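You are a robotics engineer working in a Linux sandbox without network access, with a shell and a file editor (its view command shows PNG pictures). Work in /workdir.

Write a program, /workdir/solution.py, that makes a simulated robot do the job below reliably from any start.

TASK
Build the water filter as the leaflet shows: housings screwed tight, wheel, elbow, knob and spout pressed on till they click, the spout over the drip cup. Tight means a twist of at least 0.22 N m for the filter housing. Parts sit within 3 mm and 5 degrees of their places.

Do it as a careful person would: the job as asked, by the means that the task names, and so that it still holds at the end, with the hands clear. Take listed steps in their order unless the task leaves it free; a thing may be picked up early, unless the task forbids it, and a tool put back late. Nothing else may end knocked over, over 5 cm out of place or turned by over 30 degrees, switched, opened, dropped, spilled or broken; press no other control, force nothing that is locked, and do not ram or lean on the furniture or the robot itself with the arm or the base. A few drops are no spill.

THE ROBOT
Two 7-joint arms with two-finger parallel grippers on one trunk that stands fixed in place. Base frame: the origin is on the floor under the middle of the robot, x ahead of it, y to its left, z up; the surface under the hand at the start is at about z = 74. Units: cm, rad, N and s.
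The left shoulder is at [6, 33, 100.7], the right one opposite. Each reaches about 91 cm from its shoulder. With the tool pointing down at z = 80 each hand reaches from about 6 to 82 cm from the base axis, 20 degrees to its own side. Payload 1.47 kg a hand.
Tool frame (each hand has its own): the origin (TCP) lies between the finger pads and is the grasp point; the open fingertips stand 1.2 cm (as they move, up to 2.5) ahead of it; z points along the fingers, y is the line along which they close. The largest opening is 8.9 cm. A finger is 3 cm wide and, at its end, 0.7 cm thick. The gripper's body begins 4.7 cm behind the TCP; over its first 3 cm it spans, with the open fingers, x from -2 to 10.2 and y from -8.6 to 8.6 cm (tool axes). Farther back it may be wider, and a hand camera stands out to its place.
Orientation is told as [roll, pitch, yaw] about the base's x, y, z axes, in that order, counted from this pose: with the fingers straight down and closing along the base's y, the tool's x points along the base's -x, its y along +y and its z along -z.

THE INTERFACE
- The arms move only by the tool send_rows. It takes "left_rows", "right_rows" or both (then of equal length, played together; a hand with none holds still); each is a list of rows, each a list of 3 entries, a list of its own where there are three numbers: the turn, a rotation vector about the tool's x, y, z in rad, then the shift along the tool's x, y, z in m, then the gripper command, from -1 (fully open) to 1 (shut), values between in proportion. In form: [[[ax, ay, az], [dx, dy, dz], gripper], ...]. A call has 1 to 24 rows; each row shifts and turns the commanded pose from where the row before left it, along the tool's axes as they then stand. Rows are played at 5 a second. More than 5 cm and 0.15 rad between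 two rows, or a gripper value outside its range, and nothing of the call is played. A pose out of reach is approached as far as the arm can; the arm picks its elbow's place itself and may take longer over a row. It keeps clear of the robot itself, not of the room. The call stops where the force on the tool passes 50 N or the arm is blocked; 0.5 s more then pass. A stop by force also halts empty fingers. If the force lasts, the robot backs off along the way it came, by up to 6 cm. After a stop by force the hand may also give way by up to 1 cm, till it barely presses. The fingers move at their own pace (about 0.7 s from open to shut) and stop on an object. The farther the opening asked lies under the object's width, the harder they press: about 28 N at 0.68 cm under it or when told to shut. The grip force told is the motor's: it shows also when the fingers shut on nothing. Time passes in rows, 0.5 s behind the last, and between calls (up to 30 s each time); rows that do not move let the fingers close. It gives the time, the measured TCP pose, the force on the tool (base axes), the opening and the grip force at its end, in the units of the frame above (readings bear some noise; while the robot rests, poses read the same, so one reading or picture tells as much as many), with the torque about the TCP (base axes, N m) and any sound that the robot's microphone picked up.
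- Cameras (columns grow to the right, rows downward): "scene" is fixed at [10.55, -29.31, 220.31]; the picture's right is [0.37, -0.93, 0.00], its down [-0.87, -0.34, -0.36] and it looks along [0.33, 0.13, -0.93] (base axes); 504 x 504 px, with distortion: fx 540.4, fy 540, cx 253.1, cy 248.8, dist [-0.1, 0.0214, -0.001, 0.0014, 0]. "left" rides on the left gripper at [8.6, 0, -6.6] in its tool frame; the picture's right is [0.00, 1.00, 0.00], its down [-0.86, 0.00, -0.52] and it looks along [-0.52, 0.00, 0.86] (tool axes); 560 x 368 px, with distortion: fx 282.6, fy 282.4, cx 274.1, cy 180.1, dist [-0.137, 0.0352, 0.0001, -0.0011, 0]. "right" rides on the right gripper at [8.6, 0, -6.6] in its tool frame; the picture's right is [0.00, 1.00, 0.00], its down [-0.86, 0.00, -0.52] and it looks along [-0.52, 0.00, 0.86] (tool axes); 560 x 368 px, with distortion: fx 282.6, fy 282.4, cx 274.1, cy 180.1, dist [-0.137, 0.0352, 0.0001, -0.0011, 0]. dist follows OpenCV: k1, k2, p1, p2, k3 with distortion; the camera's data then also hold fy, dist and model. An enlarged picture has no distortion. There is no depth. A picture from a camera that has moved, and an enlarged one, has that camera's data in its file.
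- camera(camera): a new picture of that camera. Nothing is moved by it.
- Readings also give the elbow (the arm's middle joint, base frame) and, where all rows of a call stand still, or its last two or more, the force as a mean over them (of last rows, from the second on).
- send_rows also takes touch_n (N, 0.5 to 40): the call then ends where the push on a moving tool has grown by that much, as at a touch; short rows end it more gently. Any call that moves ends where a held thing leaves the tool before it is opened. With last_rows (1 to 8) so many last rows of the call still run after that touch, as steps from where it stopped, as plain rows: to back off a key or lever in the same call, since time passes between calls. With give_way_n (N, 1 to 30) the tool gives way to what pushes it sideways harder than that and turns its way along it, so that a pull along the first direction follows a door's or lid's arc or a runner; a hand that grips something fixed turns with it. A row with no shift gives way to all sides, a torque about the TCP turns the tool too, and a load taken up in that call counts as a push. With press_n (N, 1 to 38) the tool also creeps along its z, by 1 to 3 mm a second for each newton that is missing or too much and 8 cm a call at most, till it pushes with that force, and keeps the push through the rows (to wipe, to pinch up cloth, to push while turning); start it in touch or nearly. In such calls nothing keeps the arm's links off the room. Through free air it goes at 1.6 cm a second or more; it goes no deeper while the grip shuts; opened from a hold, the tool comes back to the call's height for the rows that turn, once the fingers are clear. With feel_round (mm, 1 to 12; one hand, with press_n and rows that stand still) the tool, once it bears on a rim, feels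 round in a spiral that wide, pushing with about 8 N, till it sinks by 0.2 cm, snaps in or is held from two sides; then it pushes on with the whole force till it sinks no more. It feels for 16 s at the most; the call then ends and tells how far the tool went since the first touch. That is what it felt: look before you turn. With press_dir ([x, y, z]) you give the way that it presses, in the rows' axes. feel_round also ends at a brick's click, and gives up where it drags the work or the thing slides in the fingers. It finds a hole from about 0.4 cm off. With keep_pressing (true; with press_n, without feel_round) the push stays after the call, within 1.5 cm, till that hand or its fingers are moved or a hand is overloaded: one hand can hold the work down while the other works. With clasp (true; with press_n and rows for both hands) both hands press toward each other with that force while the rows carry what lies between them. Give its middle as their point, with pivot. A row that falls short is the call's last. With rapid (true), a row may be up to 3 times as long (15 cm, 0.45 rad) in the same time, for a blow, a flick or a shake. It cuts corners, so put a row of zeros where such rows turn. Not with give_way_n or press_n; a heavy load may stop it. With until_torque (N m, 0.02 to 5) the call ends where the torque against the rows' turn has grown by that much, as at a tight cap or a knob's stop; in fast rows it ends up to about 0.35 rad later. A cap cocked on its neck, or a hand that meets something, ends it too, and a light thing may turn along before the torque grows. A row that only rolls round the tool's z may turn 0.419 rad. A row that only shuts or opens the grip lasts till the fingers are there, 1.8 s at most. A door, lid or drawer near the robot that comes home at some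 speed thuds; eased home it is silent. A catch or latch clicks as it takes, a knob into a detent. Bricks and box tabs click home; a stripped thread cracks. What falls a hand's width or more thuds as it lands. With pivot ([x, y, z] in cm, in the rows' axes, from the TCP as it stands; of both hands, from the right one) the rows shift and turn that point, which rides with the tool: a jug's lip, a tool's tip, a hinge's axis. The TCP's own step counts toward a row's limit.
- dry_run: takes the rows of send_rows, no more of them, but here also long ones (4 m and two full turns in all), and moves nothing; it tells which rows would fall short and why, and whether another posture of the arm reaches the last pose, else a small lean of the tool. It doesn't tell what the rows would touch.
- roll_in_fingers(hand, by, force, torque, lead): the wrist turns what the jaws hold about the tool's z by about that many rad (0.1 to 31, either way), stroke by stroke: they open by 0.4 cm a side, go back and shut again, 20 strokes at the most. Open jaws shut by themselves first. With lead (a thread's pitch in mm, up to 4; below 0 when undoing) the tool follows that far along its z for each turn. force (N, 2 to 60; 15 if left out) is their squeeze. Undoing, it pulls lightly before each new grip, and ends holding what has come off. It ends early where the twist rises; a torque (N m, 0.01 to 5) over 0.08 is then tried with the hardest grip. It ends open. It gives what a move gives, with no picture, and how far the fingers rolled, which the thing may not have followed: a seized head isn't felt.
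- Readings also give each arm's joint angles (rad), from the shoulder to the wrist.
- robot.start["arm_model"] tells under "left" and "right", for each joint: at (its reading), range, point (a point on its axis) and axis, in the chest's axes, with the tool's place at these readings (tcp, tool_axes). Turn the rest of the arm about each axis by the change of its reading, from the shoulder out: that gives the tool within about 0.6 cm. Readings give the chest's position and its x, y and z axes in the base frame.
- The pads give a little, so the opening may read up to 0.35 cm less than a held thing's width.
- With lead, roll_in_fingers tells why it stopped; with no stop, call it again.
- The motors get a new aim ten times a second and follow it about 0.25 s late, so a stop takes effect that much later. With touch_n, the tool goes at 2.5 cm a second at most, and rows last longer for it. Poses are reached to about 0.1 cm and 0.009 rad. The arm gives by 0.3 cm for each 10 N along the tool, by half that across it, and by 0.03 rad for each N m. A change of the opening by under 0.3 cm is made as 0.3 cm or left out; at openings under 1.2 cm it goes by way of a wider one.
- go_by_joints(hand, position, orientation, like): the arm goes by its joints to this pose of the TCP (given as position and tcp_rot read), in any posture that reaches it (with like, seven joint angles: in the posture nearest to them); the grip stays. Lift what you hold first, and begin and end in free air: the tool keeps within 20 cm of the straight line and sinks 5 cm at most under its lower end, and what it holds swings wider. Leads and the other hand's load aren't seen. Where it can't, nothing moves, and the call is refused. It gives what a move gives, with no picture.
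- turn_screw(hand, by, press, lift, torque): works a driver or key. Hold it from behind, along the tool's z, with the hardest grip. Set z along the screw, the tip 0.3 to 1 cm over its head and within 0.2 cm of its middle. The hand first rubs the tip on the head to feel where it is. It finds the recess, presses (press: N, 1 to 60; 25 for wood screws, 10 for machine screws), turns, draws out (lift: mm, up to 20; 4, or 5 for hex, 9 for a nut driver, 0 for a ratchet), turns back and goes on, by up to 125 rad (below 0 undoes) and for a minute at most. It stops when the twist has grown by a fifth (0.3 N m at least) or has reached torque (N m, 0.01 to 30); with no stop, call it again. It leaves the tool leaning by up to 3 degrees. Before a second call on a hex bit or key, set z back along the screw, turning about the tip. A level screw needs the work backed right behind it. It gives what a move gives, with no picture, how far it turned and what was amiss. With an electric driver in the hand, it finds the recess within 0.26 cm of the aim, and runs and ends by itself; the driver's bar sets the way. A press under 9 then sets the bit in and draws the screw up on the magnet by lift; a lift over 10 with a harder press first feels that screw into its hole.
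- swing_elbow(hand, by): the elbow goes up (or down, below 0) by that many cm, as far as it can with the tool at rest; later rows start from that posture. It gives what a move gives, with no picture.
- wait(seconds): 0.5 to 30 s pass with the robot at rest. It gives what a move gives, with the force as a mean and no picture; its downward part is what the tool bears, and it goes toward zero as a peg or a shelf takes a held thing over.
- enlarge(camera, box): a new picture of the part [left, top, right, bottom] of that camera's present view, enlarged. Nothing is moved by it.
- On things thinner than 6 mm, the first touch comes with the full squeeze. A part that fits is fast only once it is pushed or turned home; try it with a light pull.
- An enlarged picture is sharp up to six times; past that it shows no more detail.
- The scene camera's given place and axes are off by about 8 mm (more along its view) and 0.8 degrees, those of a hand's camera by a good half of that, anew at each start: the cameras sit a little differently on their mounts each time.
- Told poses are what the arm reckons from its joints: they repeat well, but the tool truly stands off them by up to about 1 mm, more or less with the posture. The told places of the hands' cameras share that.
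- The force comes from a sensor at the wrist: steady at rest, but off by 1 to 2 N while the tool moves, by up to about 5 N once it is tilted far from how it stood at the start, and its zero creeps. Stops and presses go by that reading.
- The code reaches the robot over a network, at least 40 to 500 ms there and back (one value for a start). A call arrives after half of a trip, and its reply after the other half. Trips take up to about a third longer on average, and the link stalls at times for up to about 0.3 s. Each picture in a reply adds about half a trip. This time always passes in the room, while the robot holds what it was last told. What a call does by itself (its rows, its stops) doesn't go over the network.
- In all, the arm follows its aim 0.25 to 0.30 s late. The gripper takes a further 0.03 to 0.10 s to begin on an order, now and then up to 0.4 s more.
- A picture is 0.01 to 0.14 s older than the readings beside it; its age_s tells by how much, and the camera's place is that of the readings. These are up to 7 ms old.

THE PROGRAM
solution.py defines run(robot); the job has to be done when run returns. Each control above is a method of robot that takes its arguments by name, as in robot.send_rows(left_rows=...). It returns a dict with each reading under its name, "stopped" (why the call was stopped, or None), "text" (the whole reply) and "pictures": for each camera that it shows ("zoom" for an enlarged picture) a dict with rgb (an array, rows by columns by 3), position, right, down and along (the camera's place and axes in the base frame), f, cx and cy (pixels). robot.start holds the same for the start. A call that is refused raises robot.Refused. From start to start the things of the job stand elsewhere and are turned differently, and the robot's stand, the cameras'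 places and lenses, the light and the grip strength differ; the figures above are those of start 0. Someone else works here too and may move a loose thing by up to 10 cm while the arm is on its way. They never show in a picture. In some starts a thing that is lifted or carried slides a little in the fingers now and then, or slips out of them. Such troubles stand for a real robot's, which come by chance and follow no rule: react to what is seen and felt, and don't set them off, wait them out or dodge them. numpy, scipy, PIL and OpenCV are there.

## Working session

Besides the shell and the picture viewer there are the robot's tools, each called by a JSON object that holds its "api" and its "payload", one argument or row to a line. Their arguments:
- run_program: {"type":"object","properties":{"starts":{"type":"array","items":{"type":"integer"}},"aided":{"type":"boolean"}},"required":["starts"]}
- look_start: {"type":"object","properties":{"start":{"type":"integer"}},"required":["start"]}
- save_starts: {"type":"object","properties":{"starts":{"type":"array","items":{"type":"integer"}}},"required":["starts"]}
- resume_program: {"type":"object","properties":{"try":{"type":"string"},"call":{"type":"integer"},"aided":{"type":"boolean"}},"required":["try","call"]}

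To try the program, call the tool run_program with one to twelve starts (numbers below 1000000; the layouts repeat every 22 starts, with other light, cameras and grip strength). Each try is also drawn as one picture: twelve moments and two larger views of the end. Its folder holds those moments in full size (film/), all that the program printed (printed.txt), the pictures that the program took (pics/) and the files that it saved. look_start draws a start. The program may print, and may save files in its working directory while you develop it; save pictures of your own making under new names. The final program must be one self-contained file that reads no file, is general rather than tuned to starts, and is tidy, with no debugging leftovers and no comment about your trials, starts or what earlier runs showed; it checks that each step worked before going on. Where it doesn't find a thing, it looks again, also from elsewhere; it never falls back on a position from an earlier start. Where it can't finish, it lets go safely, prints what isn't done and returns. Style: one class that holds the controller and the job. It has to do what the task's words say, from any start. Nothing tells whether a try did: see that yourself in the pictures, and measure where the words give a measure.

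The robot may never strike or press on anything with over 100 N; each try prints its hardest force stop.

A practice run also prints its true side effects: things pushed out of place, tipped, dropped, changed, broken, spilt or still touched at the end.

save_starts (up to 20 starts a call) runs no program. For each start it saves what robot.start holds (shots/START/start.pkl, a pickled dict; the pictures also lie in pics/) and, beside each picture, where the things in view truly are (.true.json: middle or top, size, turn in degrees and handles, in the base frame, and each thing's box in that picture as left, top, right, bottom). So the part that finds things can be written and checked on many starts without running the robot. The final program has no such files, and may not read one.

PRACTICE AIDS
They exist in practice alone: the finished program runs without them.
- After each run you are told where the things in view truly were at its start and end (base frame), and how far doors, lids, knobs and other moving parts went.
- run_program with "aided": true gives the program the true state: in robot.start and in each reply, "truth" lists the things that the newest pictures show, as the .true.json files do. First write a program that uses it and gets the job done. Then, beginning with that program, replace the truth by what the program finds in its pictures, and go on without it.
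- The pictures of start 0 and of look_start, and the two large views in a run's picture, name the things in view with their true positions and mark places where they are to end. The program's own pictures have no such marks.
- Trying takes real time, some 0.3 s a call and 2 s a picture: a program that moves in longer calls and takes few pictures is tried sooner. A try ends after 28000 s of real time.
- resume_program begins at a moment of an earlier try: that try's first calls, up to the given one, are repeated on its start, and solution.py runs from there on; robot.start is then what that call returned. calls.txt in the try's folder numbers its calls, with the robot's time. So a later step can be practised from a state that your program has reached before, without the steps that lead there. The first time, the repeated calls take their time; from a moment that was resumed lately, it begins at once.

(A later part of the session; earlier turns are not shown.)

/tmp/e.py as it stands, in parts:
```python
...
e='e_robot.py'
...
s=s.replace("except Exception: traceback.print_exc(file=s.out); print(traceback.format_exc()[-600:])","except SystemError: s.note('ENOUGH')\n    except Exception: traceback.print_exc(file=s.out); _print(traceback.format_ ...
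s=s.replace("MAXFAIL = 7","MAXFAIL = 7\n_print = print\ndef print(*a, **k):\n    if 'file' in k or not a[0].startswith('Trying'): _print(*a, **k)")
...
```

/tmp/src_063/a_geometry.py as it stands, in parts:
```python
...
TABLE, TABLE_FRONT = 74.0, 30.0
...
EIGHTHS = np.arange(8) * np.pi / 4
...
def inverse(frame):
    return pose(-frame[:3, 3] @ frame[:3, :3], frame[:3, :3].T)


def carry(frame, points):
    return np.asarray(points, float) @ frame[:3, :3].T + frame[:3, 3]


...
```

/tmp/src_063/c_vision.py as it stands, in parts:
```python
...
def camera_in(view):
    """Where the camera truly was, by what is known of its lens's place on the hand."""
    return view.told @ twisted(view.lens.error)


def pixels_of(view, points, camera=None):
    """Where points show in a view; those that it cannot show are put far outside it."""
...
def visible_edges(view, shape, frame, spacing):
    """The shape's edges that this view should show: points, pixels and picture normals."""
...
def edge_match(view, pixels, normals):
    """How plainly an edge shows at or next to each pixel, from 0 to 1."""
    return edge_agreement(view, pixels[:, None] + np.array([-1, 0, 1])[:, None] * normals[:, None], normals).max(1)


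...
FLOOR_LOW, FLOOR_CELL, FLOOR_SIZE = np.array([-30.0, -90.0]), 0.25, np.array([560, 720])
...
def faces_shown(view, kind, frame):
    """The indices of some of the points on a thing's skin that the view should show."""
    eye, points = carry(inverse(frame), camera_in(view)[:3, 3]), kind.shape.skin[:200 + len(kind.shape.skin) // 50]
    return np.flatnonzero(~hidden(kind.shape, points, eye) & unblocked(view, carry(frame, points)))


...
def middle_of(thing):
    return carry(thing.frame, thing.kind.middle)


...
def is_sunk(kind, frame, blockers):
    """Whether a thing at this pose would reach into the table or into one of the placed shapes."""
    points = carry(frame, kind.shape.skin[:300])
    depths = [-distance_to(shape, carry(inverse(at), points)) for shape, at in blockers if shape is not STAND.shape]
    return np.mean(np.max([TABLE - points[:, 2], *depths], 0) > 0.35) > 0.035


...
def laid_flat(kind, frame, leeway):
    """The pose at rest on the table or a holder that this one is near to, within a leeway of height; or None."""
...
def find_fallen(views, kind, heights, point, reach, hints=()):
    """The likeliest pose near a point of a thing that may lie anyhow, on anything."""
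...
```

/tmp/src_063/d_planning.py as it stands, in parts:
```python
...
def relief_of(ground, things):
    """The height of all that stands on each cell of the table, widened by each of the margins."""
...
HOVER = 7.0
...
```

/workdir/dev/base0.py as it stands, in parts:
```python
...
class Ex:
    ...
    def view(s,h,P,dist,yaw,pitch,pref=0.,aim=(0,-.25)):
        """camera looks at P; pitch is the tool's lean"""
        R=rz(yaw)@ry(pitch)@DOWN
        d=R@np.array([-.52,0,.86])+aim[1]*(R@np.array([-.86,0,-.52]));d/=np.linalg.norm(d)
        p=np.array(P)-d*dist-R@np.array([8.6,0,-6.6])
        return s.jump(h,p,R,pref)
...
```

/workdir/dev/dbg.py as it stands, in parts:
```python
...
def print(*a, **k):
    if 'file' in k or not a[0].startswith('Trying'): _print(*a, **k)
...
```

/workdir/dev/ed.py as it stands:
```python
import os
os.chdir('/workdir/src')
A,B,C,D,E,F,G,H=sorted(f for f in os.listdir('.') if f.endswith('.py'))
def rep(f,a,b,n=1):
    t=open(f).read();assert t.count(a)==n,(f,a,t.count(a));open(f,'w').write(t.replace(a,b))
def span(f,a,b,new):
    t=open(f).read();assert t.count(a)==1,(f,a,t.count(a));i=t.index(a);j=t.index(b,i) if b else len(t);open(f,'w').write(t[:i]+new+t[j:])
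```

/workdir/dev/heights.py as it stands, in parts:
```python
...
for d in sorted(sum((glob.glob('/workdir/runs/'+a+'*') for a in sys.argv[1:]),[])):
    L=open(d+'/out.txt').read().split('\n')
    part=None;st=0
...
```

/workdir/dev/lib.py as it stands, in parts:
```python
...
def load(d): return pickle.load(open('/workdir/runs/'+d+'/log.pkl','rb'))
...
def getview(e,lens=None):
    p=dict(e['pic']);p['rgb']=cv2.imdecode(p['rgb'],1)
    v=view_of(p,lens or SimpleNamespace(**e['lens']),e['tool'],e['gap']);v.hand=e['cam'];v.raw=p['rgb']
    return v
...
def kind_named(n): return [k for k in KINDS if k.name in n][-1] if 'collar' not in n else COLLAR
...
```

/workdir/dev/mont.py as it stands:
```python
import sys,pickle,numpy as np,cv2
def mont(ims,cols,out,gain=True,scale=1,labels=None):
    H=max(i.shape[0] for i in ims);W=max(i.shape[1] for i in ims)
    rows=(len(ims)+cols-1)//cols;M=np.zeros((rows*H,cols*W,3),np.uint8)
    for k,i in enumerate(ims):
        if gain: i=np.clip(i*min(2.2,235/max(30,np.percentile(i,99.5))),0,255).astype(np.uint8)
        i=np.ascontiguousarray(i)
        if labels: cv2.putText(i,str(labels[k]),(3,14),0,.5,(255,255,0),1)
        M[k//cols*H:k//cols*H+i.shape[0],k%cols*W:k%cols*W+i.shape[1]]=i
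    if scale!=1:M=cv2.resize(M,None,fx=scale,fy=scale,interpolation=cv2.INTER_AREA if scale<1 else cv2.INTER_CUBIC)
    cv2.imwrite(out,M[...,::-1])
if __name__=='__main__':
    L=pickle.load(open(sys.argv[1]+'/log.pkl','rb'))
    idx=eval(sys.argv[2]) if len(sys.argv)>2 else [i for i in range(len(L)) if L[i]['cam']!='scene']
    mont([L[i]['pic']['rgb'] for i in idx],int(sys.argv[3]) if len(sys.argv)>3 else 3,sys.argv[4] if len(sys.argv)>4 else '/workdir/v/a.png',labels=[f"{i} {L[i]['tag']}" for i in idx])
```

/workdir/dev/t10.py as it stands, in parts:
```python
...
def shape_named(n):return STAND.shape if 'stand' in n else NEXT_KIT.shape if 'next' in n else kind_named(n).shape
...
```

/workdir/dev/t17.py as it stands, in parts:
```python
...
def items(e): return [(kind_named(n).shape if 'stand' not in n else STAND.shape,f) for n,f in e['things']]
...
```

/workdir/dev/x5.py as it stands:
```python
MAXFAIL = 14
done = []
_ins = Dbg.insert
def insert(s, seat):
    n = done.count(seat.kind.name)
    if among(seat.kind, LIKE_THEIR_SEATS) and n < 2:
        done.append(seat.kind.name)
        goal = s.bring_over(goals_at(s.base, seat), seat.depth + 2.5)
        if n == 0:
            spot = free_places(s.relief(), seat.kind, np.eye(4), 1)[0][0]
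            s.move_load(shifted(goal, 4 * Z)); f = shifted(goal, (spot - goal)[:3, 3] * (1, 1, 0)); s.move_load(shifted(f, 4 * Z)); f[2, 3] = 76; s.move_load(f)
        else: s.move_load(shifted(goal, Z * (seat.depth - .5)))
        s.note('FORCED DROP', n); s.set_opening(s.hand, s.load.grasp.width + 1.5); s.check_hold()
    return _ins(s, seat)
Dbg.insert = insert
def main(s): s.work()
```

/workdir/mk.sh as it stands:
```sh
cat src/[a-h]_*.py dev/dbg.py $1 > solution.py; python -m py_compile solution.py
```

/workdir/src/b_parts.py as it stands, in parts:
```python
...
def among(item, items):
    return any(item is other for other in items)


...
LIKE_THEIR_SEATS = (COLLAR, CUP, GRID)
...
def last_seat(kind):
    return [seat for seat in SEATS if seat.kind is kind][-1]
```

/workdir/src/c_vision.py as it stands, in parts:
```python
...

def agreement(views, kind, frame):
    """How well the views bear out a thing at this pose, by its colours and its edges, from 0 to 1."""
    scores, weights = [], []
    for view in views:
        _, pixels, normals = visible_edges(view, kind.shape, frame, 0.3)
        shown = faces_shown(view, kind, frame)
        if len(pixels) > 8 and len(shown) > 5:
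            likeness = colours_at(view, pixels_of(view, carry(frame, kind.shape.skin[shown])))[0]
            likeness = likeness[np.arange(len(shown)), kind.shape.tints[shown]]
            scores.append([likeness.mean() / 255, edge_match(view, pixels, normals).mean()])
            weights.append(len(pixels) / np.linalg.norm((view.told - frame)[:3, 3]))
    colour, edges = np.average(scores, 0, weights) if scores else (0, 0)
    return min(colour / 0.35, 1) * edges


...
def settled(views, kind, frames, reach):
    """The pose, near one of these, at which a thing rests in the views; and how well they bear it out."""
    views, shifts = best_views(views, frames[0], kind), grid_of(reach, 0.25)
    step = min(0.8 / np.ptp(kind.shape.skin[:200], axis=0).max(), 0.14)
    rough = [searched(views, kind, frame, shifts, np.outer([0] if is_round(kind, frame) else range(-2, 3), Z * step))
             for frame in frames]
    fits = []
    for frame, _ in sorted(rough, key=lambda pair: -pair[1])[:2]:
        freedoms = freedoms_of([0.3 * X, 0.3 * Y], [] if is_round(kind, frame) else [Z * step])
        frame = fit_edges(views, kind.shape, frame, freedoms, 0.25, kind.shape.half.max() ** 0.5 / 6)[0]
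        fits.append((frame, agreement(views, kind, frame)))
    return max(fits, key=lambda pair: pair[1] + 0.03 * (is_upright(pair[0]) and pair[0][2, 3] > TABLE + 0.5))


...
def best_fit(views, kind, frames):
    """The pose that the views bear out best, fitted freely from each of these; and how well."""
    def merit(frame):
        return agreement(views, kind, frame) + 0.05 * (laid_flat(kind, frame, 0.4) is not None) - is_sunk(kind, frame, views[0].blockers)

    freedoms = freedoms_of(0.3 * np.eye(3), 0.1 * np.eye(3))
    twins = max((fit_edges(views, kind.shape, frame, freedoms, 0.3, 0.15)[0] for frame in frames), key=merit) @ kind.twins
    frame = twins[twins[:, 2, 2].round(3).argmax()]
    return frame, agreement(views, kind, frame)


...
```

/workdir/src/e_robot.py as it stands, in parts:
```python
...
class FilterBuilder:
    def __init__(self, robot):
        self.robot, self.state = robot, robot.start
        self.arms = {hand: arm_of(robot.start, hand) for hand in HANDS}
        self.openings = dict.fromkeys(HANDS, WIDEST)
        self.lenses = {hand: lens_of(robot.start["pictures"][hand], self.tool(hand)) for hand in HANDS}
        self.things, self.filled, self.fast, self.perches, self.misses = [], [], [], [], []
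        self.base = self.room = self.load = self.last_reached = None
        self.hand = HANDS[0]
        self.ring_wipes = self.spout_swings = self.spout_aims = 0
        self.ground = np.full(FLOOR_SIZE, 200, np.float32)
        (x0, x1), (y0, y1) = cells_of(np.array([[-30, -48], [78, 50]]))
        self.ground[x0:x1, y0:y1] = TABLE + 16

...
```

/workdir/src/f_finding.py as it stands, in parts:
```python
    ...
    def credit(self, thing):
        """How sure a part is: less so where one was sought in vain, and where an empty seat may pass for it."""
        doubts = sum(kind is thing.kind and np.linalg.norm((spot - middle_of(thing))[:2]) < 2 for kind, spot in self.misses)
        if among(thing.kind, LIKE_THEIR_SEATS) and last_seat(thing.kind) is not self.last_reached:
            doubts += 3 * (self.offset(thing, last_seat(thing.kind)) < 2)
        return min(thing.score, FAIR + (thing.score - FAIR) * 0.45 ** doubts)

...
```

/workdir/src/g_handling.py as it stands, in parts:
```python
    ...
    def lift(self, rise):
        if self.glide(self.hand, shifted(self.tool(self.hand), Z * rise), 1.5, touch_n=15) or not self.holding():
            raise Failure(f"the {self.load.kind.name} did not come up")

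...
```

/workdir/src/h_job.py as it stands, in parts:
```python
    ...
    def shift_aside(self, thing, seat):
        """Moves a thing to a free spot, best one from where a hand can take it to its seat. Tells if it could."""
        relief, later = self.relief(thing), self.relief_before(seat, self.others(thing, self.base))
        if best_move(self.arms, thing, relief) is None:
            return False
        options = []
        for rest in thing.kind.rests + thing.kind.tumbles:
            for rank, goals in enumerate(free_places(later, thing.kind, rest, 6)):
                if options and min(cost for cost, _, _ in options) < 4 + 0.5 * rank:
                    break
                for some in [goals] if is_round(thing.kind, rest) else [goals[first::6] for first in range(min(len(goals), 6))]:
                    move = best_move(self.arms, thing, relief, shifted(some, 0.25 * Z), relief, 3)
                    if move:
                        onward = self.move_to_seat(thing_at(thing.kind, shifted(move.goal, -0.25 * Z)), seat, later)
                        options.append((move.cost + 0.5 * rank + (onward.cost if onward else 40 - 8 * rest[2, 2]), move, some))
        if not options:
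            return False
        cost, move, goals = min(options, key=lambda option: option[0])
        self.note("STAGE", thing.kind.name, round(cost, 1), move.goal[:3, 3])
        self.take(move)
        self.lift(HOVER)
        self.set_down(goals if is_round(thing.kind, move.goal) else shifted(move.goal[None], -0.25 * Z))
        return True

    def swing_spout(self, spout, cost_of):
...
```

```bash
cd /workdir/dev; cat > t13.py <<'E'
from lib import *
from t10 import shape_named
L=pickle.load(open('/workdir/runs/064_start121/log.pkl','rb'))['pics'];ims=[]
for i,p in ((12,(79.15,-18.46,76.54)),(33,(68.03,47.11,77.96)),(35,(86.3,-33,76.43)),(44,(78.93,-26.65,75.54))):
    for j in (i,i+1):
        v=getview(L[j]);u=pixels_of(v,np.array([p]))[0];im=v.raw.copy();cv2.circle(im,tuple(map(int,u)),32,(255,0,255),1)
        ims.append(cv2.getRectSubPix(im,(280,260),tuple(map(float,u))))
mont(ims,4,'/workdir/v/a.png')
E
python t13.py
```

```text
(no output)
```

View /workdir/v/a.png

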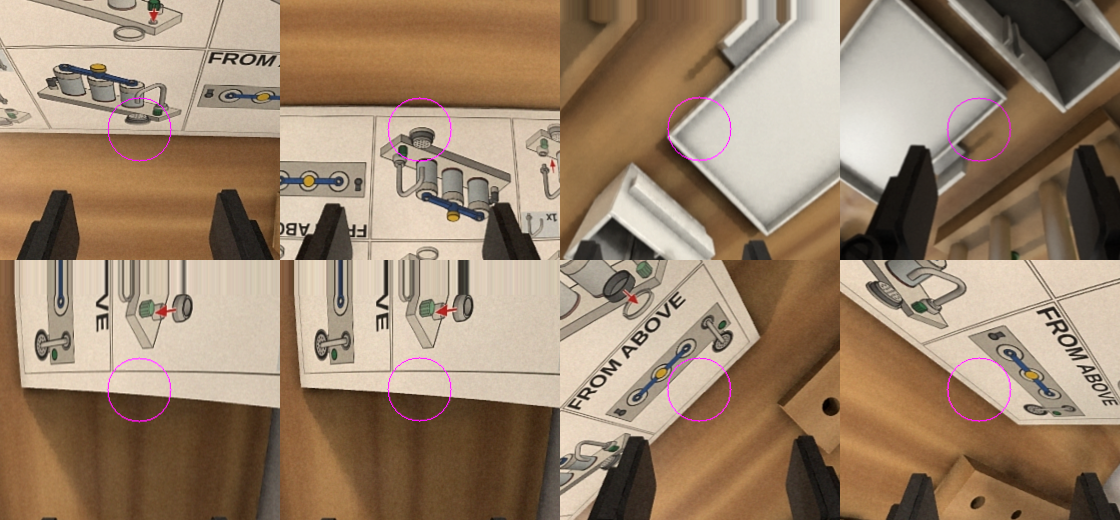

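```bash
cd /workdir/dev; cat > t14.py <<'E'
from lib import *
from t10 import shape_named
import re,ast
cases=[]
for d in sorted(glob.glob('/workdir/runs/0[3-6]*')):
    try:ls=open(d+'/out.txt').read().split('\n')
    except OSError:continue
    pics=[]
    for k,l in enumerate(ls):
        m=re.match(r'\d+ pic (\d+)',l)
        if m:pics.append(int(m[1]))
        m=re.match(r'\s+FALLEN ([a-z ]+) \[(.*?)\] tilt \S+ (\S+) flat (\w+) reach 3',l)
        if m and ls[k+1].strip().startswith('TRUE (') and float(m[3])>.33:
            p=np.array(m[2].split(),float);T=ast.literal_eval('['+ls[k+1].strip()[5:].replace(') (','),(')+']')
            dist=min(np.linalg.norm(np.array(t[0])-p) for t in T)
            if not 2<dist<4.5 or m[1] in('spout',):cases.append((d,pics[-2:],m[1],p,float(m[3]),dist<(4.5 if m[1]=='spout' else 2)))
if sys.argv[1]=='n':
    from collections import Counter
    print(Counter((c[2],c[5]) for c in cases));sys.exit()
from collections import Counter
seen=Counter();sel=[]
for c in cases[::-1]:
    key=(c[2],c[5]);seen[key]+=1;seen[key,c[0]]+=1
    if seen[key,c[0]]<=(2 if c[5] else 9) and sum((s[2],s[5])==key for s in sel)<(14 if c[5] else 30):sel.append(c)
res=[];last=None
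for d,idx,name,p,sc,lab in sel[int(sys.argv[1])::2]:
    if d!=last:
        try:L=pickle.load(open(d+'/log.pkl','rb'))['pics'];last=d
        except OSError:continue
    kind=kind_named(name);T=L[idx[-1]]['things'][:]
    own=[i for i,(n,f) in enumerate(T) if n==name and np.linalg.norm(carry(f,kind.middle)-p)<5]
    hints=[T.pop(own[-1])[1]] if own else []
    vs=[getview(L[i]) for i in idx];bl=[(shape_named(n),f) for n,f in T]
    for v in vs:v.blockers=bl
    h=relief_of(np.full(FLOOR_SIZE,TABLE,np.float32),[SimpleNamespace(kind=SimpleNamespace(shape=s),frame=f) for s,f in bl])[...,0]
    t=find_fallen(vs,kind,h,p,3,hints)
    if np.linalg.norm(middle_of(t)-p)>1.5 and lab:continue
    E=[]
    for v in vs:
        _,px,nr=visible_edges(v,kind.shape,t.frame,.2)
        if len(px)>8:E.append((nr,edge_match(v,px,nr)))
    res.append((d[-12:],idx,name,p,sc,lab,t.score,t.flat,t.frame,E))
    pickle.dump(res,open('/tmp/t14_%s.pkl'%sys.argv[1],'wb'))
E
python t14.py n; export OMP_NUM_THREADS=1; (timeout 560 python t14.py 0 & timeout 560 python t14.py 1; wait)
```

```text
Counter({('spout', np.False_): 70, ('sealing ring', np.True_): 44, ('spout collar', np.False_): 36, ('filter housing', np.True_): 17, ('cartridge cap', np.True_): 12, ('drip cup', np.False_): 11, ('spout collar', np.True_): 8, ('spout', np.True_): 7, ('sediment cartridge', np.False_): 6, ('carbon cartridge', np.True_): 5, ('filter housing', np.False_): 4, ('top bar', np.True_): 4, ('elbow', np.True_): 3, ('mineral cartridge', np.True_): 2, ('drip grid', np.True_): 1, ('drip cup', np.True_): 1, ('wheel', np.False_): 1})
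```

```bash
cd /workdir/dev; cat > t15.py <<'E'
import pickle,numpy as np,scipy.linalg as sl
R=sum((pickle.load(open('/tmp/t14_%s.pkl'%k,'rb')) for k in '01'),[])
def weakest(nr,m):
    return sl.eigh((nr*m[:,None]).T@nr,nr.T@nr+.5*np.eye(2),eigvals_only=True)[0]
for r in sorted(R,key=lambda r:(r[2],r[5],-r[6])):
    if r[6]<.36 or not r[9]:continue
    w=[weakest(*e) for e in r[9]];m=[e[1].mean() for e in r[9]]
    print(r[0],r[2][-8:],int(r[5]),np.round(r[3]),'s %.2f flat %d'%(r[6],r[7]),'weak',np.round(w,2),'ratio %.2f'%(np.mean(w)/np.mean(m)))
E
python t15.py
```

```text
/036_start47 artridge 1 [38.  8. 77.] s 0.94 flat 1 weak [0.93 0.91] ratio 0.98
/036_start58 artridge 1 [78. 33. 77.] s 0.91 flat 1 weak [0.87 0.88] ratio 0.97
/036_start56 artridge 1 [40. 20. 76.] s 0.76 flat 1 weak [0.75 0.68] ratio 0.94
/045_start95 artridge 1 [78. 33. 76.] s 0.75 flat 1 weak [0.67 0.74] ratio 0.98
/045_start88 artridge 1 [ 47. -19.  76.] s 0.71 flat 1 weak [0.7  0.63] ratio 0.93
063_start120 idge cap 1 [ 84. -33.  75.] s 0.89 flat 1 weak [0.88 0.88] ratio 0.98
062_start106 idge cap 1 [50. -0. 75.] s 0.86 flat 1 weak [0.9 0.8] ratio 0.97
/034_start27 idge cap 1 [ 52. -31.  75.] s 0.86 flat 1 weak [0.89 0.79] ratio 0.96
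/034_start39 idge cap 1 [ 50. -36.  75.] s 0.85 flat 1 weak [0.89 0.79] ratio 0.97
/045_start88 idge cap 1 [ 48. -47.  75.] s 0.85 flat 1 weak [0.89 0.76] ratio 0.97
/034_start27 idge cap 1 [ 52. -33.  75.] s 0.85 flat 1 weak [0.88 0.74] ratio 0.95
/035_start33 idge cap 1 [ 65. -31.  75.] s 0.83 flat 1 weak [0.75 0.85] ratio 0.97
063_start122 idge cap 1 [ 46. -12.  75.] s 0.83 flat 1 weak [0.91 0.73] ratio 0.97
/046_start90 idge cap 1 [ 63. -27.  75.] s 0.82 flat 1 weak [0.8  0.78] ratio 0.96
/045_start97 idge cap 1 [ 56. -25.  75.] s 0.81 flat 1 weak [0.86 0.72] ratio 0.96
/033_start28 idge cap 1 [ 53. -25.  75.] s 0.80 flat 1 weak [0.88 0.6 ] ratio 0.95
/046_start94 idge cap 1 [ 57. -17.  76.] s 0.76 flat 0 weak [0.8  0.65] ratio 0.94
063_start118 drip cup 0 [65. -5. 76.] s 0.86 flat 1 weak [0.74 0.8 ] ratio 0.96
063_start118 drip cup 0 [65. -5. 74.] s 0.83 flat 1 weak [0.84 0.77] ratio 0.97
063_start118 drip cup 0 [65. -5. 75.] s 0.80 flat 0 weak [0.84 0.69] ratio 0.97
063_start118 drip cup 0 [65. -5. 74.] s 0.78 flat 1 weak [0.79 0.68] ratio 0.94
063_start118 drip cup 0 [65. -5. 76.] s 0.75 flat 0 weak [0.74 0.7 ] ratio 0.96
063_start118 drip cup 0 [100.  19.  76.] s 0.56 flat 0 weak [-0.27 -0.31] ratio -0.58
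063_start118 drip cup 0 [99. 20. 78.] s 0.54 flat 0 weak [-0.29 -0.39] ratio -0.71
063_start118 drip cup 0 [99. 20. 78.] s 0.53 flat 0 weak [-0.48  0.02] ratio -0.47
063_start118 drip cup 0 [ 99. -39.  77.] s 0.46 flat 0 weak [-0.23 -0.14] ratio -0.47
/046_start89 drip cup 1 [ 49. -16.  74.] s 0.89 flat 1 weak [0.94 0.8 ] ratio 0.98
/034_start28 rip grid 1 [43. -0. 76.] s 0.87 flat 1 weak [0.95 0.78] ratio 0.97
/046_start94 elbow 1 [ 76. -36.  75.] s 0.67 flat 1 weak [0.5  0.63] ratio 0.91
/046_start94 elbow 1 [44. -0. 75.] s 0.55 flat 1 weak [0.42 0.42] ratio 0.78
/034_start22  housing 0 [88. 17. 77.] s 0.80 flat 1 weak [0.8  0.77] ratio 0.97
/045_start97  housing 0 [76. 13. 77.] s 0.76 flat 1 weak [0.64 0.78] ratio 0.94
/045_start88  housing 0 [88. 17. 77.] s 0.74 flat 1 weak [0.62 0.77] ratio 0.93
/033_start27  housing 0 [35.  6. 78.] s 0.38 flat 0 weak [0.44 0.23] ratio 0.83
/033_start27  housing 1 [89. 29. 77.] s 0.80 flat 1 weak [0.65 0.8 ] ratio 0.92
/033_start27  housing 1 [89. 29. 77.] s 0.79 flat 1 weak [0.64 0.78] ratio 0.92
/034_start22  housing 1 [90. 15. 77.] s 0.78 flat 1 weak [0.8 0.7] ratio 0.96
062_start115  housing 1 [68. 26. 77.] s 0.75 flat 1 weak [0.6  0.74] ratio 0.91
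/035_start39  housing 1 [97. 26. 77.] s 0.75 flat 1 weak [0.67 0.74] ratio 0.98
/035_start39  housing 1 [97. 26. 77.] s 0.73 flat 1 weak [0.62 0.73] ratio 0.94
/033_start28  housing 1 [89. 26. 77.] s 0.73 flat 1 weak [0.68 0.68] ratio 0.94
/036_start56  housing 1 [78. 29. 77.] s 0.70 flat 1 weak [0.56 0.7 ] ratio 0.91
/041_start74  housing 1 [63. 35. 77.] s 0.70 flat 1 weak [0.59 0.64] ratio 0.91
/045_start94  housing 1 [36.  2. 77.] s 0.69 flat 1 weak [0.67 0.54] ratio 0.89
/046_start94  housing 1 [44. 10. 77.] s 0.69 flat 1 weak [0.6  0.66] ratio 0.91
/045_start95 artridge 1 [69. 34. 77.] s 0.80 flat 1 weak [0.9  0.71] ratio 0.98
/045_start95 artridge 1 [75. 22. 76.] s 0.77 flat 1 weak [0.75 0.69] ratio 0.97
/045_start94 ing ring 1 [39. 15. 75.] s 0.92 flat 1 weak [0.89 0.9 ] ratio 0.98
/043_start52 ing ring 1 [57.  5. 78.] s 0.91 flat 0 weak [0.89 0.9 ] ratio 0.99
062_start115 ing ring 1 [50. -3. 78.] s 0.91 flat 0 weak [0.91 0.87] ratio 0.98
062_start104 ing ring 1 [66.  9. 79.] s 0.90 flat 0 weak [0.87 0.9 ] ratio 0.98
/045_start95 ing ring 1 [50. 11. 74.] s 0.89 flat 1 weak [0.88 0.84] ratio 0.97
/046_start89 ing ring 1 [64. -5. 78.] s 0.89 flat 0 weak [0.86 0.89] ratio 0.99
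/046_start89 ing ring 1 [55. 18. 75.] s 0.88 flat 1 weak [0.85 0.88] ratio 0.98
062_start104 ing ring 1 [58. 21. 75.] s 0.88 flat 1 weak [0.88 0.82] ratio 0.96
/043_start49 ing ring 1 [59. -3. 78.] s 0.87 flat 0 weak [0.86 0.87] ratio 0.99
/045_start90 ing ring 1 [38. -6. 75.] s 0.86 flat 1 weak [0.69 0.85] ratio 0.97
/045_start90 ing ring 1 [38. -6. 75.] s 0.86 flat 1 weak [0.84 0.74] ratio 0.97
/045_start89 ing ring 1 [57. 25. 75.] s 0.85 flat 1 weak [0.82 0.8 ] ratio 0.95
/045_start89 ing ring 1 [58. 25. 75.] s 0.81 flat 0 weak [0.8  0.76] ratio 0.96
062_start110 ing ring 1 [ 63. -12.  78.] s 0.80 flat 0 weak [0.77 0.73] ratio 0.95
/033_start27 artridge 0 [69. 59. 80.] s 0.63 flat 0 weak [0.44 0.44] ratio 0.69
/033_start27 artridge 0 [64. -5. 76.] s 0.54 flat 1 weak [0.57 0.24] ratio 0.80
/033_start27 artridge 0 [64. -5. 76.] s 0.53 flat 1 weak [0.58 0.29] ratio 0.83
/033_start27 artridge 0 [64. -5. 76.] s 0.46 flat 1 weak [ 0.45 -0.09] ratio 0.45
/033_start27 artridge 0 [35.  8. 78.] s 0.45 flat 0 weak [0.15 0.6 ] ratio 0.83
/033_start27 artridge 0 [81. 11. 76.] s 0.43 flat 1 weak [0.08 0.09] ratio 0.21
/034_start39 spout 0 [ 63. -26.  76.] s 0.79 flat 0 weak [0.8  0.55] ratio 0.86
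/046_start98 spout 0 [ 64. -36.  76.] s 0.77 flat 0 weak [0.73 0.64] ratio 0.90
/035_start32 spout 0 [ 72. -40.  76.] s 0.75 flat 0 weak [0.69 0.65] ratio 0.89
/034_start39 spout 0 [ 63. -27.  77.] s 0.73 flat 0 weak [0.73 0.68] ratio 0.97
/035_start32 spout 0 [36. -2. 86.] s 0.73 flat 0 weak [0.75 0.56] ratio 0.90
/035_start32 spout 0 [ 72. -40.  77.] s 0.72 flat 0 weak [0.73 0.55] ratio 0.90
/034_start39 spout 0 [ 74. -19.  76.] s 0.72 flat 0 weak [0.74 0.58] ratio 0.92
/035_start29 spout 0 [ 59. -24.  76.] s 0.72 flat 0 weak [0.75 0.63] ratio 0.95
/035_start29 spout 0 [55. -5. 75.] s 0.72 flat 1 weak [0.6  0.58] ratio 0.83
/033_start39 spout 0 [ 74. -44.  83.] s 0.72 flat 1 weak [0.58 0.62] ratio 0.84
/033_start39 spout 0 [ 74. -44.  83.] s 0.72 flat 1 weak [0.69 0.56] ratio 0.88
/034_start27 spout 0 [38.  7. 76.] s 0.71 flat 0 weak [0.76 0.52] ratio 0.89
/033_start39 spout 0 [ 74. -45.  83.] s 0.71 flat 1 weak [0.64 0.6 ] ratio 0.87
/035_start29 spout 0 [55. -5. 75.] s 0.71 flat 1 weak [0.63 0.52] ratio 0.86
/033_start39 spout 0 [ 74. -45.  83.] s 0.71 flat 1 weak [0.65 0.59] ratio 0.86
/034_start27 spout 0 [38.  7. 76.] s 0.71 flat 0 weak [0.74 0.52] ratio 0.89
/034_start39 spout 0 [ 64. -27.  77.] s 0.71 flat 0 weak [0.76 0.56] ratio 0.93
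/034_start27 spout 0 [38.  7. 76.] s 0.71 flat 0 weak [0.7  0.63] ratio 0.95
/034_start27 spout 0 [38.  7. 76.] s 0.69 flat 0 weak [0.69 0.57] ratio 0.91
/034_start27 spout 0 [38.  7. 76.] s 0.68 flat 0 weak [0.7  0.57] ratio 0.95
059_start103 spout 0 [44. -0. 75.] s 0.60 flat 1 weak [0.55 0.42] ratio 0.84
059_start103 spout 0 [43.  1. 78.] s 0.51 flat 1 weak [0.28 0.41] ratio 0.68
059_start103 spout 0 [ 95. -24.  83.] s 0.49 flat 0 weak [0.04 0.02] ratio 0.06
059_start103 spout 0 [ 27. -47.  79.] s 0.47 flat 0 weak [ 0.33 -0.22] ratio 0.13
059_start103 spout 0 [ 28. -47.  79.] s 0.44 flat 0 weak [0.22 0.02] ratio 0.29
059_start103 spout 0 [ 80. -17.  81.] s 0.40 flat 0 weak [0.14 0.21] ratio 0.43
/046_start98 spout 0 [ 67. -42.  79.] s 0.39 flat 0 weak [0.28 0.19] ratio 0.49
/046_start98 spout 1 [35. -2. 77.] s 0.71 flat 0 weak [0.73 0.57] ratio 0.91
/046_start98 spout 1 [35. -3. 78.] s 0.71 flat 0 weak [0.62 0.73] ratio 0.94
059_start103 spout 1 [ 66. -21.  78.] s 0.48 flat 0 weak [0.34 0.4 ] ratio 0.76
059_start103 spout 1 [ 65. -22.  78.] s 0.47 flat 0 weak [0.33 0.58] ratio 0.97
064_start121 t collar 0 [98. 12. 77.] s 0.75 flat 0 weak [-0.38 -0.39] ratio -0.53
064_start121 t collar 0 [79.  6. 76.] s 0.68 flat 0 weak [-0.17 -0.18] ratio -0.25
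064_start121 t collar 0 [79.  5. 76.] s 0.64 flat 0 weak [-0.2  -0.24] ratio -0.34
059_start103 t collar 0 [ 94. -50.  76.] s 0.62 flat 1 weak [-0.26 -0.28] ratio -0.42
064_start121 t collar 0 [79.  5. 76.] s 0.61 flat 0 weak [-0.09 -0.08] ratio -0.14
059_start103 t collar 0 [ 60. -14.  79.] s 0.60 flat 0 weak [-0.29 -0.23] ratio -0.43
059_start103 t collar 0 [ 60. -16.  79.] s 0.59 flat 0 weak [-0.05 -0.17] ratio -0.19
064_start121 t collar 0 [72. 42. 82.] s 0.59 flat 0 weak [-0.04 -0.22] ratio -0.24
064_start121 t collar 0 [80.  8. 76.] s 0.56 flat 0 weak [ 0. -0.] ratio 0.00
064_start121 t collar 0 [79.  2. 77.] s 0.55 flat 0 weak [ 0.1  -0.07] ratio 0.03
/033_start38 t collar 0 [80. 12. 76.] s 0.55 flat 0 weak [0.14 0.12] ratio 0.27
064_start121 t collar 0 [73. 42. 80.] s 0.54 flat 0 weak [ 0.08 -0.04] ratio 0.03
064_start121 t collar 0 [73. 41. 84.] s 0.54 flat 0 weak [ 0.25 -0.11] ratio 0.14
059_start103 t collar 0 [68. 52. 77.] s 0.52 flat 0 weak [-0.24  0.03] ratio -0.21
/033_start38 t collar 0 [ 82. -18.  76.] s 0.49 flat 0 weak [-0.13 -0.08] ratio -0.23
059_start103 t collar 0 [61. 11. 79.] s 0.41 flat 0 weak [-0.23 -0.06] ratio -0.39
059_start103 t collar 0 [75. 44. 83.] s 0.39 flat 0 weak [0.34 0.28] ratio 0.78
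/033_start38 t collar 1 [ 88. -28.  75.] s 0.89 flat 1 weak [0.88 0.83] ratio 0.97
/034_start28 t collar 1 [ 75. -19.  75.] s 0.89 flat 1 weak [0.86 0.8 ] ratio 0.97
064_start121 t collar 1 [55.  5. 78.] s 0.79 flat 0 weak [0.82 0.73] ratio 0.98
064_start121 t collar 1 [55.  5. 78.] s 0.76 flat 0 weak [0.83 0.62] ratio 0.97
059_start103 t collar 1 [ 67. -19.  80.] s 0.58 flat 0 weak [ 0.27 -0.04] ratio 0.20
/033_start28 top bar 1 [ 39. -13.  75.] s 0.86 flat 1 weak [0.84 0.68] ratio 0.88
/034_start28 top bar 1 [76.  1. 75.] s 0.82 flat 1 weak [0.76 0.67] ratio 0.88
062_start107 top bar 1 [75. 12. 75.] s 0.81 flat 1 weak [0.8  0.74] ratio 0.94
063_start116 top bar 1 [74.  1. 75.] s 0.81 flat 1 weak [0.78 0.66] ratio 0.90
062_start111 wheel 0 [66. -6. 90.] s 0.83 flat 0 weak [0.86 0.75] ratio 0.96
```

```bash
cd /workdir/dev; grep -n "EIGHTHS =" ../src/*.py; cat > e81.py <<'E'
from ed import *
rep(C,"""            scores.append([likeness.mean() / 255, edge_match(view, pixels, normals).mean()])
            weights.append(len(pixels) / np.linalg.norm((view.told - frame)[:3, 3]))
    colour, edges = np.average(scores, 0, weights) if scores else (0, 0)
    return min(colour / 0.35, 1) * edges
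""","""            matches = edge_match(view, pixels, normals)
            scores.append([likeness.mean() / 255, matches.mean(), weakest_way(matches, normals)])
            weights.append(len(pixels) / np.linalg.norm((view.told - frame)[:3, 3]))
    colour, edges, weakest = np.average(scores, 0, weights) if scores else (0, 0, 0)
    return min(colour / 0.35, 1) * min(edges, weakest / 0.6)
""")
rep(C,"""def agreement(views""","""def weakest_way(matches, normals):
    \"\"\"How well edges match in the direction in which they match least; a few straight lines suit many an outline.\"\"\"
    shares = (normals @ [np.cos(EIGHTHS / 2), np.sin(EIGHTHS / 2)]) ** 2
    return ((matches @ shares + matches.mean()) / (shares.sum(0) + 1)).min()


def agreement(views""")
E
python e81.py; cat > t16.py <<'E'
from lib import *
from t10 import shape_named
from collections import defaultdict
R=defaultdict(list)
for d in sorted(glob.glob('/workdir/runs/063_*'))[int(sys.argv[1])::2]:
    L=pickle.load(open(d+'/log.pkl','rb'))['pics']
    for i,e in list(enumerate(L))[16::2]:
        v=getview(e);T=e['things']
        for k,(n,f) in enumerate(T):
            if 'stand' in n or 'next' in n:continue
            kind=kind_named(n);loc=carry(inverse(camera_in(v)),f[:3,3])
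            if not(5<loc[2]<36 and abs(loc[0])<.9*loc[2] and abs(loc[1])<.6*loc[2]):continue
            v.blockers=[(shape_named(a),g) for j,(a,g) in enumerate(T) if j!=k];size=kind.shape.half.max()
            _,px,nr=visible_edges(v,kind.shape,f,.3)
            if len(px)<=8+2*size or len(faces_shown(v,kind,f))<=8+size:continue
            m=edge_match(v,px,nr)
            if m.mean()>.45:R[n].append(weakest_way(m,nr)/m.mean())
for n,r in R.items():print(n,len(r),np.percentile(r,(0,1,5,50)).round(2),'%.3f'%np.mean(np.array(r)<.6))
E
export OMP_NUM_THREADS=1; (timeout 560 python t16.py 0 > /tmp/a & timeout 560 python t16.py 1 > /tmp/b; wait); cat /tmp/a /tmp/b | sort
```

```text
../src/a_geometry.py:25:EIGHTHS = np.arange(8) * np.pi / 4
base 164 [0.58 0.67 0.79 0.96] 0.006
base 178 [0.61 0.73 0.84 0.96] 0.000
carbon cartridge 36 [0.74 0.74 0.81 0.97] 0.000
carbon cartridge 48 [0.76 0.77 0.85 0.97] 0.000
cartridge cap 78 [0.56 0.59 0.74 0.95] 0.026
cartridge cap 89 [0.61 0.75 0.85 0.97] 0.000
drip cup 36 [0.69 0.7  0.8  0.95] 0.000
drip cup 65 [0.67 0.74 0.82 0.96] 0.000
drip grid 27 [0.73 0.74 0.75 0.93] 0.000
drip grid 55 [0.72 0.74 0.8  0.95] 0.000
elbow 31 [0.47 0.5  0.63 0.9 ] 0.065
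elbow 52 [0.27 0.3  0.55 0.91] 0.096
filter housing 264 [0.4  0.56 0.73 0.91] 0.015
filter housing 266 [0.38 0.61 0.74 0.92] 0.011
knob 114 [0.75 0.76 0.79 0.95] 0.000
knob 77 [0.71 0.74 0.82 0.94] 0.000
mineral cartridge 39 [0.43 0.49 0.67 0.95] 0.051
mineral cartridge 46 [0.56 0.63 0.78 0.96] 0.022
sealing ring 358 [0.41 0.57 0.7  0.94] 0.020
sealing ring 376 [0.35 0.6  0.74 0.94] 0.011
sediment cartridge 35 [0.71 0.74 0.82 0.95] 0.000
sediment cartridge 39 [0.81 0.81 0.84 0.96] 0.000
spout 19 [0.56 0.59 0.7  0.94] 0.053
spout 25 [0.48 0.51 0.66 0.91] 0.040
spout collar 57 [0.71 0.77 0.84 0.96] 0.000
spout collar 89 [0.6  0.74 0.85 0.95] 0.000
top bar 106 [0.66 0.67 0.78 0.9 ] 0.000
top bar 81 [0.44 0.48 0.7  0.88] 0.037
wheel 48 [0.64 0.72 0.89 0.98] 0.000
wheel 68 [0.7  0.74 0.79 0.97] 0.000
```

```bash
cd /workdir/dev; grep -n "agreement(" ../src/*.py | grep -v edge_ag | cut -c1-170; cat > e82.py <<'E'
from ed import *
rep(C,'''def agreement(views, kind, frame):
    """How well the views bear out a thing at this pose, by its colours and its edges, from 0 to 1."""
''','''def agreement(views, kind, frame, is_wary=False):
    """How well the views bear out a thing at this pose, by its colours and its edges, from 0 to 1.

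    In a wary search, edges have to show in all directions.
    """
''')
rep(C,"min(edges, weakest / 0.6)","(min(edges, weakest / 0.6) if is_wary else edges)")
rep(C,"fits.append((frame, agreement(views, kind, frame)))","fits.append((frame, agreement(views, kind, frame, True)))")
rep(C,"        return agreement(views, kind, frame) + 0.05 * (laid_flat(kind, frame, 0.4) is not None) - is_sunk(kind, frame, views[0].blockers)","        is_flat = laid_flat(kind, frame, 0.4) is not None\n        return agreement(views, kind, frame, True) + 0.05 * is_flat - is_sunk(kind, frame, views[0].blockers)")
rep(C,"    return frame, agreement(views, kind, frame)\n","    return frame, agreement(views, kind, frame, True)\n")
rep(F,"""        if among(thing.kind, LIKE_THEIR_SEATS) and last_seat(thing.kind) is not self.last_reached:
""","""        if among(thing.kind, LIKE_THEIR_SEATS) and not among(thing.kind, self.brought):
""")
rep(E,"""        self.things, self.filled, self.fast, self.perches, self.misses = [], [], [], [], []
""","""        self.things, self.filled, self.fast, self.perches, self.misses, self.brought = [], [], [], [], [], []
""")
rep(H,"""        self.lift(HOVER)
        goal = self.insert(seat)
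""","""        self.lift(HOVER)
        self.brought.append(thing.kind)
        goal = self.insert(seat)
""")
E
python e82.py; cd ..; sh mk.sh dev/x5.py
```

```text
../src/c_vision.py:307:def agreement(views, kind, frame):
../src/c_vision.py:394:        fits.append((frame, agreement(views, kind, frame)))
../src/c_vision.py:535:        return agreement(views, kind, frame) + 0.05 * (laid_flat(kind, frame, 0.4) is not None) - is_sunk(kind, frame, views[0].blockers)
../src/c_vision.py:540:    return frame, agreement(views, kind, frame)
../src/f_finding.py:161:        scores = [agreement(views, thing.kind, frame) - 0.05 * (swing != 0) for frame, swing in zip(frames, swings)]
../src/f_finding.py:200:        return agreement(showing, seat.kind, fit_edges(showing, seat.kind.shape, frame, freedoms_of(0.1 * np.eye(3)), 0.2)[0])
../src/g_handling.py:23:            self.note("load", (frame - load.frame)[:3, 3] @ view.tool[:3, :3], turn_vector(frame[:3, :3] @ load.frame[:3, :3].T) @ view.tool[:3, :
../src/g_handling.py:24:            return agreement([view], load.kind, frame) - handicap, frame
```

{"api": "resume_program", "payload": {
  "try": "runs/063_start121",
  "call": 446,
  "aided": true
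}}

```text
start 121: the program ran to its end; ended at 3347 s after 816 calls; force stops 1, the hardest at 72 N; side effects: none; picture: runs/065_start121/film.png
truly, at the start (base frame, cm): water filter base middle [62.6, -8.4, 76.4], turned 97.0 degrees; sealing ring middle [43.1, 30.2, 75.4], turned 107.0 degrees; sediment cartridge middle [75.1, 17.9, 77.5], turned -129.0 degrees; cartridge cap middle [35.5, -16.4, 75.1], turned -32.0 degrees; sealing ring middle [45.2, 23.0, 75.4], turned 107.0 degrees; carbon cartridge middle [40.0, -7.5, 77.5], turned 85.0 degrees; cartridge cap middle [64.3, -34.3, 75.1], turned -21.0 degrees; sealing ring middle [47.4, 15.9, 75.4], turned 107.0 degrees; mineral cartridge middle [61.8, 36.2, 77.5], turned 175.0 degrees; cartridge cap middle [58.0, -46.0, 75.1], turned -35.0 degrees; top bar middle [75.4, -8.5, 75.4], turned -90.0 degrees; spout collar middle [83.7, -44.3, 75.0], turned 168.0 degrees; drip cup middle [55.4, -36.5, 75.1], turned -167.0 degrees; drip grid middle [46.9, -42.1, 75.3], turned -126.0 degrees; filter housing middle [88.3, 29.2, 76.7], turned 145.0 degrees; filter housing middle [65.1, 22.7, 76.7], turned 79.0 degrees
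truly, at the end (base frame, cm): water filter base middle [52.8, -10.0, 76.4], turned 105.0 degrees; sealing ring middle [49.4, -13.4, 77.0], turned 123.0 degrees; sealing ring middle [47.3, -5.5, 77.0], turned 122.0 degrees; carbon cartridge middle [49.4, -13.5, 80.3], turned 100.0 degrees; cartridge cap middle [51.5, -21.5, 84.1], turned 8.0 degrees; mineral cartridge middle [47.2, -5.5, 80.3], turned 97.0 degrees; cartridge cap middle [47.2, -5.5, 84.1], turned 25.0 degrees; top bar middle [49.4, -13.5, 88.1], turned -75.0 degrees; spout collar middle [43.9, 1.8, 77.8], turned 127.0 degrees; drip cup middle [54.0, 4.4, 75.9], turned -109.0 degrees; drip grid middle [46.9, -42.1, 75.3], turned -126.0 degrees; filter housing middle [47.3, -5.4, 82.7], turned 79.0 degrees; filter housing middle [51.6, -21.5, 82.7], turned 80.0 degrees; filter housing middle [49.4, -13.5, 82.7], turned 83.0 degrees; filter spout middle [71.4, -42.3, 81.5], turned 180.0 degrees; flow knob middle [47.9, 5.3, 78.3], turned 172.0 degrees
```

```bash
cd /workdir; grep -n -E "FAIL|FORCED|TAKE|FALLEN|found|PLACED|SEATED|ROUTE|STAGE|PLUCK|stopped.*(force|block)" runs/065_start121/out.txt | grep -v TOUCH | cut -c1-190 | head -70
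```

```text
2:    TAKE spout collar right cost 3.6 lean 15 w 3.54 [ 83.68 -44.44  74.  ]
20:    FORCED DROP 0
22:    FAILURE the spout collar left the fingers
38:    FALLEN spout collar [43.52 -0.5  74.96] tilt 0.0 0.87 flat True reach 14
40:    found spout collar (43.5 -0.5 74.0) up 1.0 s 0.85
47:    FALLEN spout collar [43.54 -0.5  74.96] tilt 0.0 0.83 flat True reach 3
49:    TAKE spout collar left cost 2.8 lean 15 w 3.54 [43.54 -0.5  74.  ]
64:    FORCED DROP 1
66:    FAILURE the spout collar left the fingers
81:    FALLEN spout collar [55.18  4.14 77.92] tilt 20.0 0.61 flat False reach 14
83:    found spout collar (80.5 -19.8 76.1) up -0.4 s 0.42 (80.4 -19.9 76.1) up -0.4 s 0.40 (80.0 -8.8 76.1) up -0.4 s 0.36
90:    FALLEN spout collar [55.45  4.58 78.21] tilt 176.0 0.74 flat False reach 3
92:    STAGE spout collar 47.4 [43.13 -0.23 76.35]
93:    TAKE spout collar left cost 4.6 lean 11 w 3.54 [55.42  4.52 79.17]
104:    FAILURE the spout collar did not come up
120:    FALLEN spout collar [55.14  4.12 78.21] tilt 2.0 0.54 flat False reach 14
122:    found spout collar (55.6 -48.4 74.0) up 1.0 s 0.48
130:    FALLEN spout collar [55.39  4.46 78.12] tilt 174.0 0.71 flat False reach 3
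132:    STAGE spout collar 47.6 [43.13 -0.23 76.35]
133:    TAKE spout collar left cost 4.7 lean 21 w 3.54 [55.47  4.53 79.08]
144:    FAILURE the spout collar did not come up
157:    FALLEN spout collar [55.43  4.54 77.81] tilt 9.0 0.67 flat False reach 14
159:    found spout collar (82.6 -32.5 76.1) up -0.4 s 0.39 (95.6 -39.2 75.9) up -1.0 s 0.36 (95.9 12.5 75.9) up -1.0 s 0.31
166:    FALLEN spout collar [55.47  4.53 77.87] tilt 1.0 0.76 flat False reach 3
168:    TAKE spout collar left cost 3.7 lean 16 w 3.54 [55.46  4.51 76.91]
201:    PLACED spout collar [13.61  1.95  2.37] tilt 1.3 yaw -30.0 0.84
203:    SEATED spout collar
206:    TAKE drip cup right cost 0.3 lean 0 w 5.82 [ 55.5  -36.25  74.  ]
223:568 send r  p [45.87  0.67 83.53] F [18.9  8.2 18.2] M [ 0.19 -0.11  0.02] g 5.76 27.9 stopped in row 2 (right hand): the force on the tool passed its limit at 72 N (the readings are fro
224:    FORCED DROP 0
226:    FAILURE the drip cup left the fingers
288:    FALLEN drip cup [49.    0.73 77.32] tilt 0.0 0.77 flat False reach 14
290:    found drip cup
298:    FALLEN drip cup [49.12  0.58 77.02] tilt 4.0 0.8 flat False reach 3
300:    TAKE drip cup left cost 5.6 lean 33 w 5.82 [49.14  0.56 76.53]
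318:    FORCED DROP 1
320:    FAILURE the drip cup left the fingers
333:    FALLEN drip cup [53.64  3.99 74.49] tilt 0.0 0.87 flat True reach 14
335:    found drip cup (87.7 -38.0 74.0) up 1.0 s 0.33
342:    FALLEN drip cup [53.73  4.55 74.49] tilt 0.0 0.87 flat True reach 3
344:    FAILURE no hand can get at the drip cup
352:    FALLEN drip cup [54.08  4.37 74.49] tilt 0.0 0.87 flat True reach 3
364:    FAILURE no hand can get at the drip cup
372:    FALLEN drip cup [53.81  3.93 74.49] tilt 0.0 0.82 flat True reach 3
384:    FALLEN drip cup [54.39  4.27 74.49] tilt 0.0 0.79 flat True reach 14
386:    found drip cup
393:    FALLEN drip cup [53.96  3.91 74.49] tilt 0.0 0.82 flat True reach 3
429:    found drip cup
436:    FALLEN drip cup [53.35  4.35 74.49] tilt 0.0 0.86 flat True reach 3
455:    FALLEN drip cup [ 53.53 -24.88  79.5 ] tilt 84.0 0.28 flat False reach 14
457:    found drip cup
464:    FALLEN drip cup [53.32  4.3  74.49] tilt 0.0 0.83 flat True reach 3
472:    FALLEN drip cup [ 50.51 -22.68  90.68] tilt 157.0 0.14 flat False reach 3
491:    FALLEN drip cup [53.85  4.7  74.49] tilt 0.0 0.82 flat True reach 14
493:    found drip cup (85.6 -37.3 76.9) up 0.0 s 0.35 (97.7 -44.9 74.0) up 1.0 s 0.30 (97.7 -45.2 76.1) up -1.0 s 0.29
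500:    FALLEN drip cup [53.75  3.91 74.49] tilt 0.0 0.82 flat True reach 3
511:    FALLEN drip cup [ 85.59 -33.84  76.94] tilt 87.0 0.04 flat False reach 3
520:    FALLEN drip cup [100.7  -42.17  76.91] tilt 90.0 0.2 flat True reach 3
529:    FALLEN drip cup [100.92 -45.14  76.91] tilt 90.0 0.06 flat True reach 3
531:    FAILURE no hand can get at the drip cup
539:    FALLEN drip cup [54.2   4.46 75.54] tilt 2.0 0.84 flat False reach 3
552:    FALLEN drip cup [100.7  -43.65  76.91] tilt 90.0 0.11 flat True reach 14
554:    found drip cup
561:    FALLEN drip cup [53.31  4.32 74.49] tilt 0.0 0.84 flat True reach 3
594:    found drip cup
601:    FALLEN drip cup [53.36  4.4  74.49] tilt 0.0 0.87 flat True reach 3
620:    FALLEN drip cup [ 51.56 -25.18  80.07] tilt 158.0 0.22 flat False reach 14
622:    found drip cup
629:    FALLEN drip cup [53.3   4.31 74.49] tilt 0.0 0.84 flat True reach 3
648:    FALLEN drip cup [54.    4.43 74.49] tilt 0.0 0.78 flat True reach 14
```

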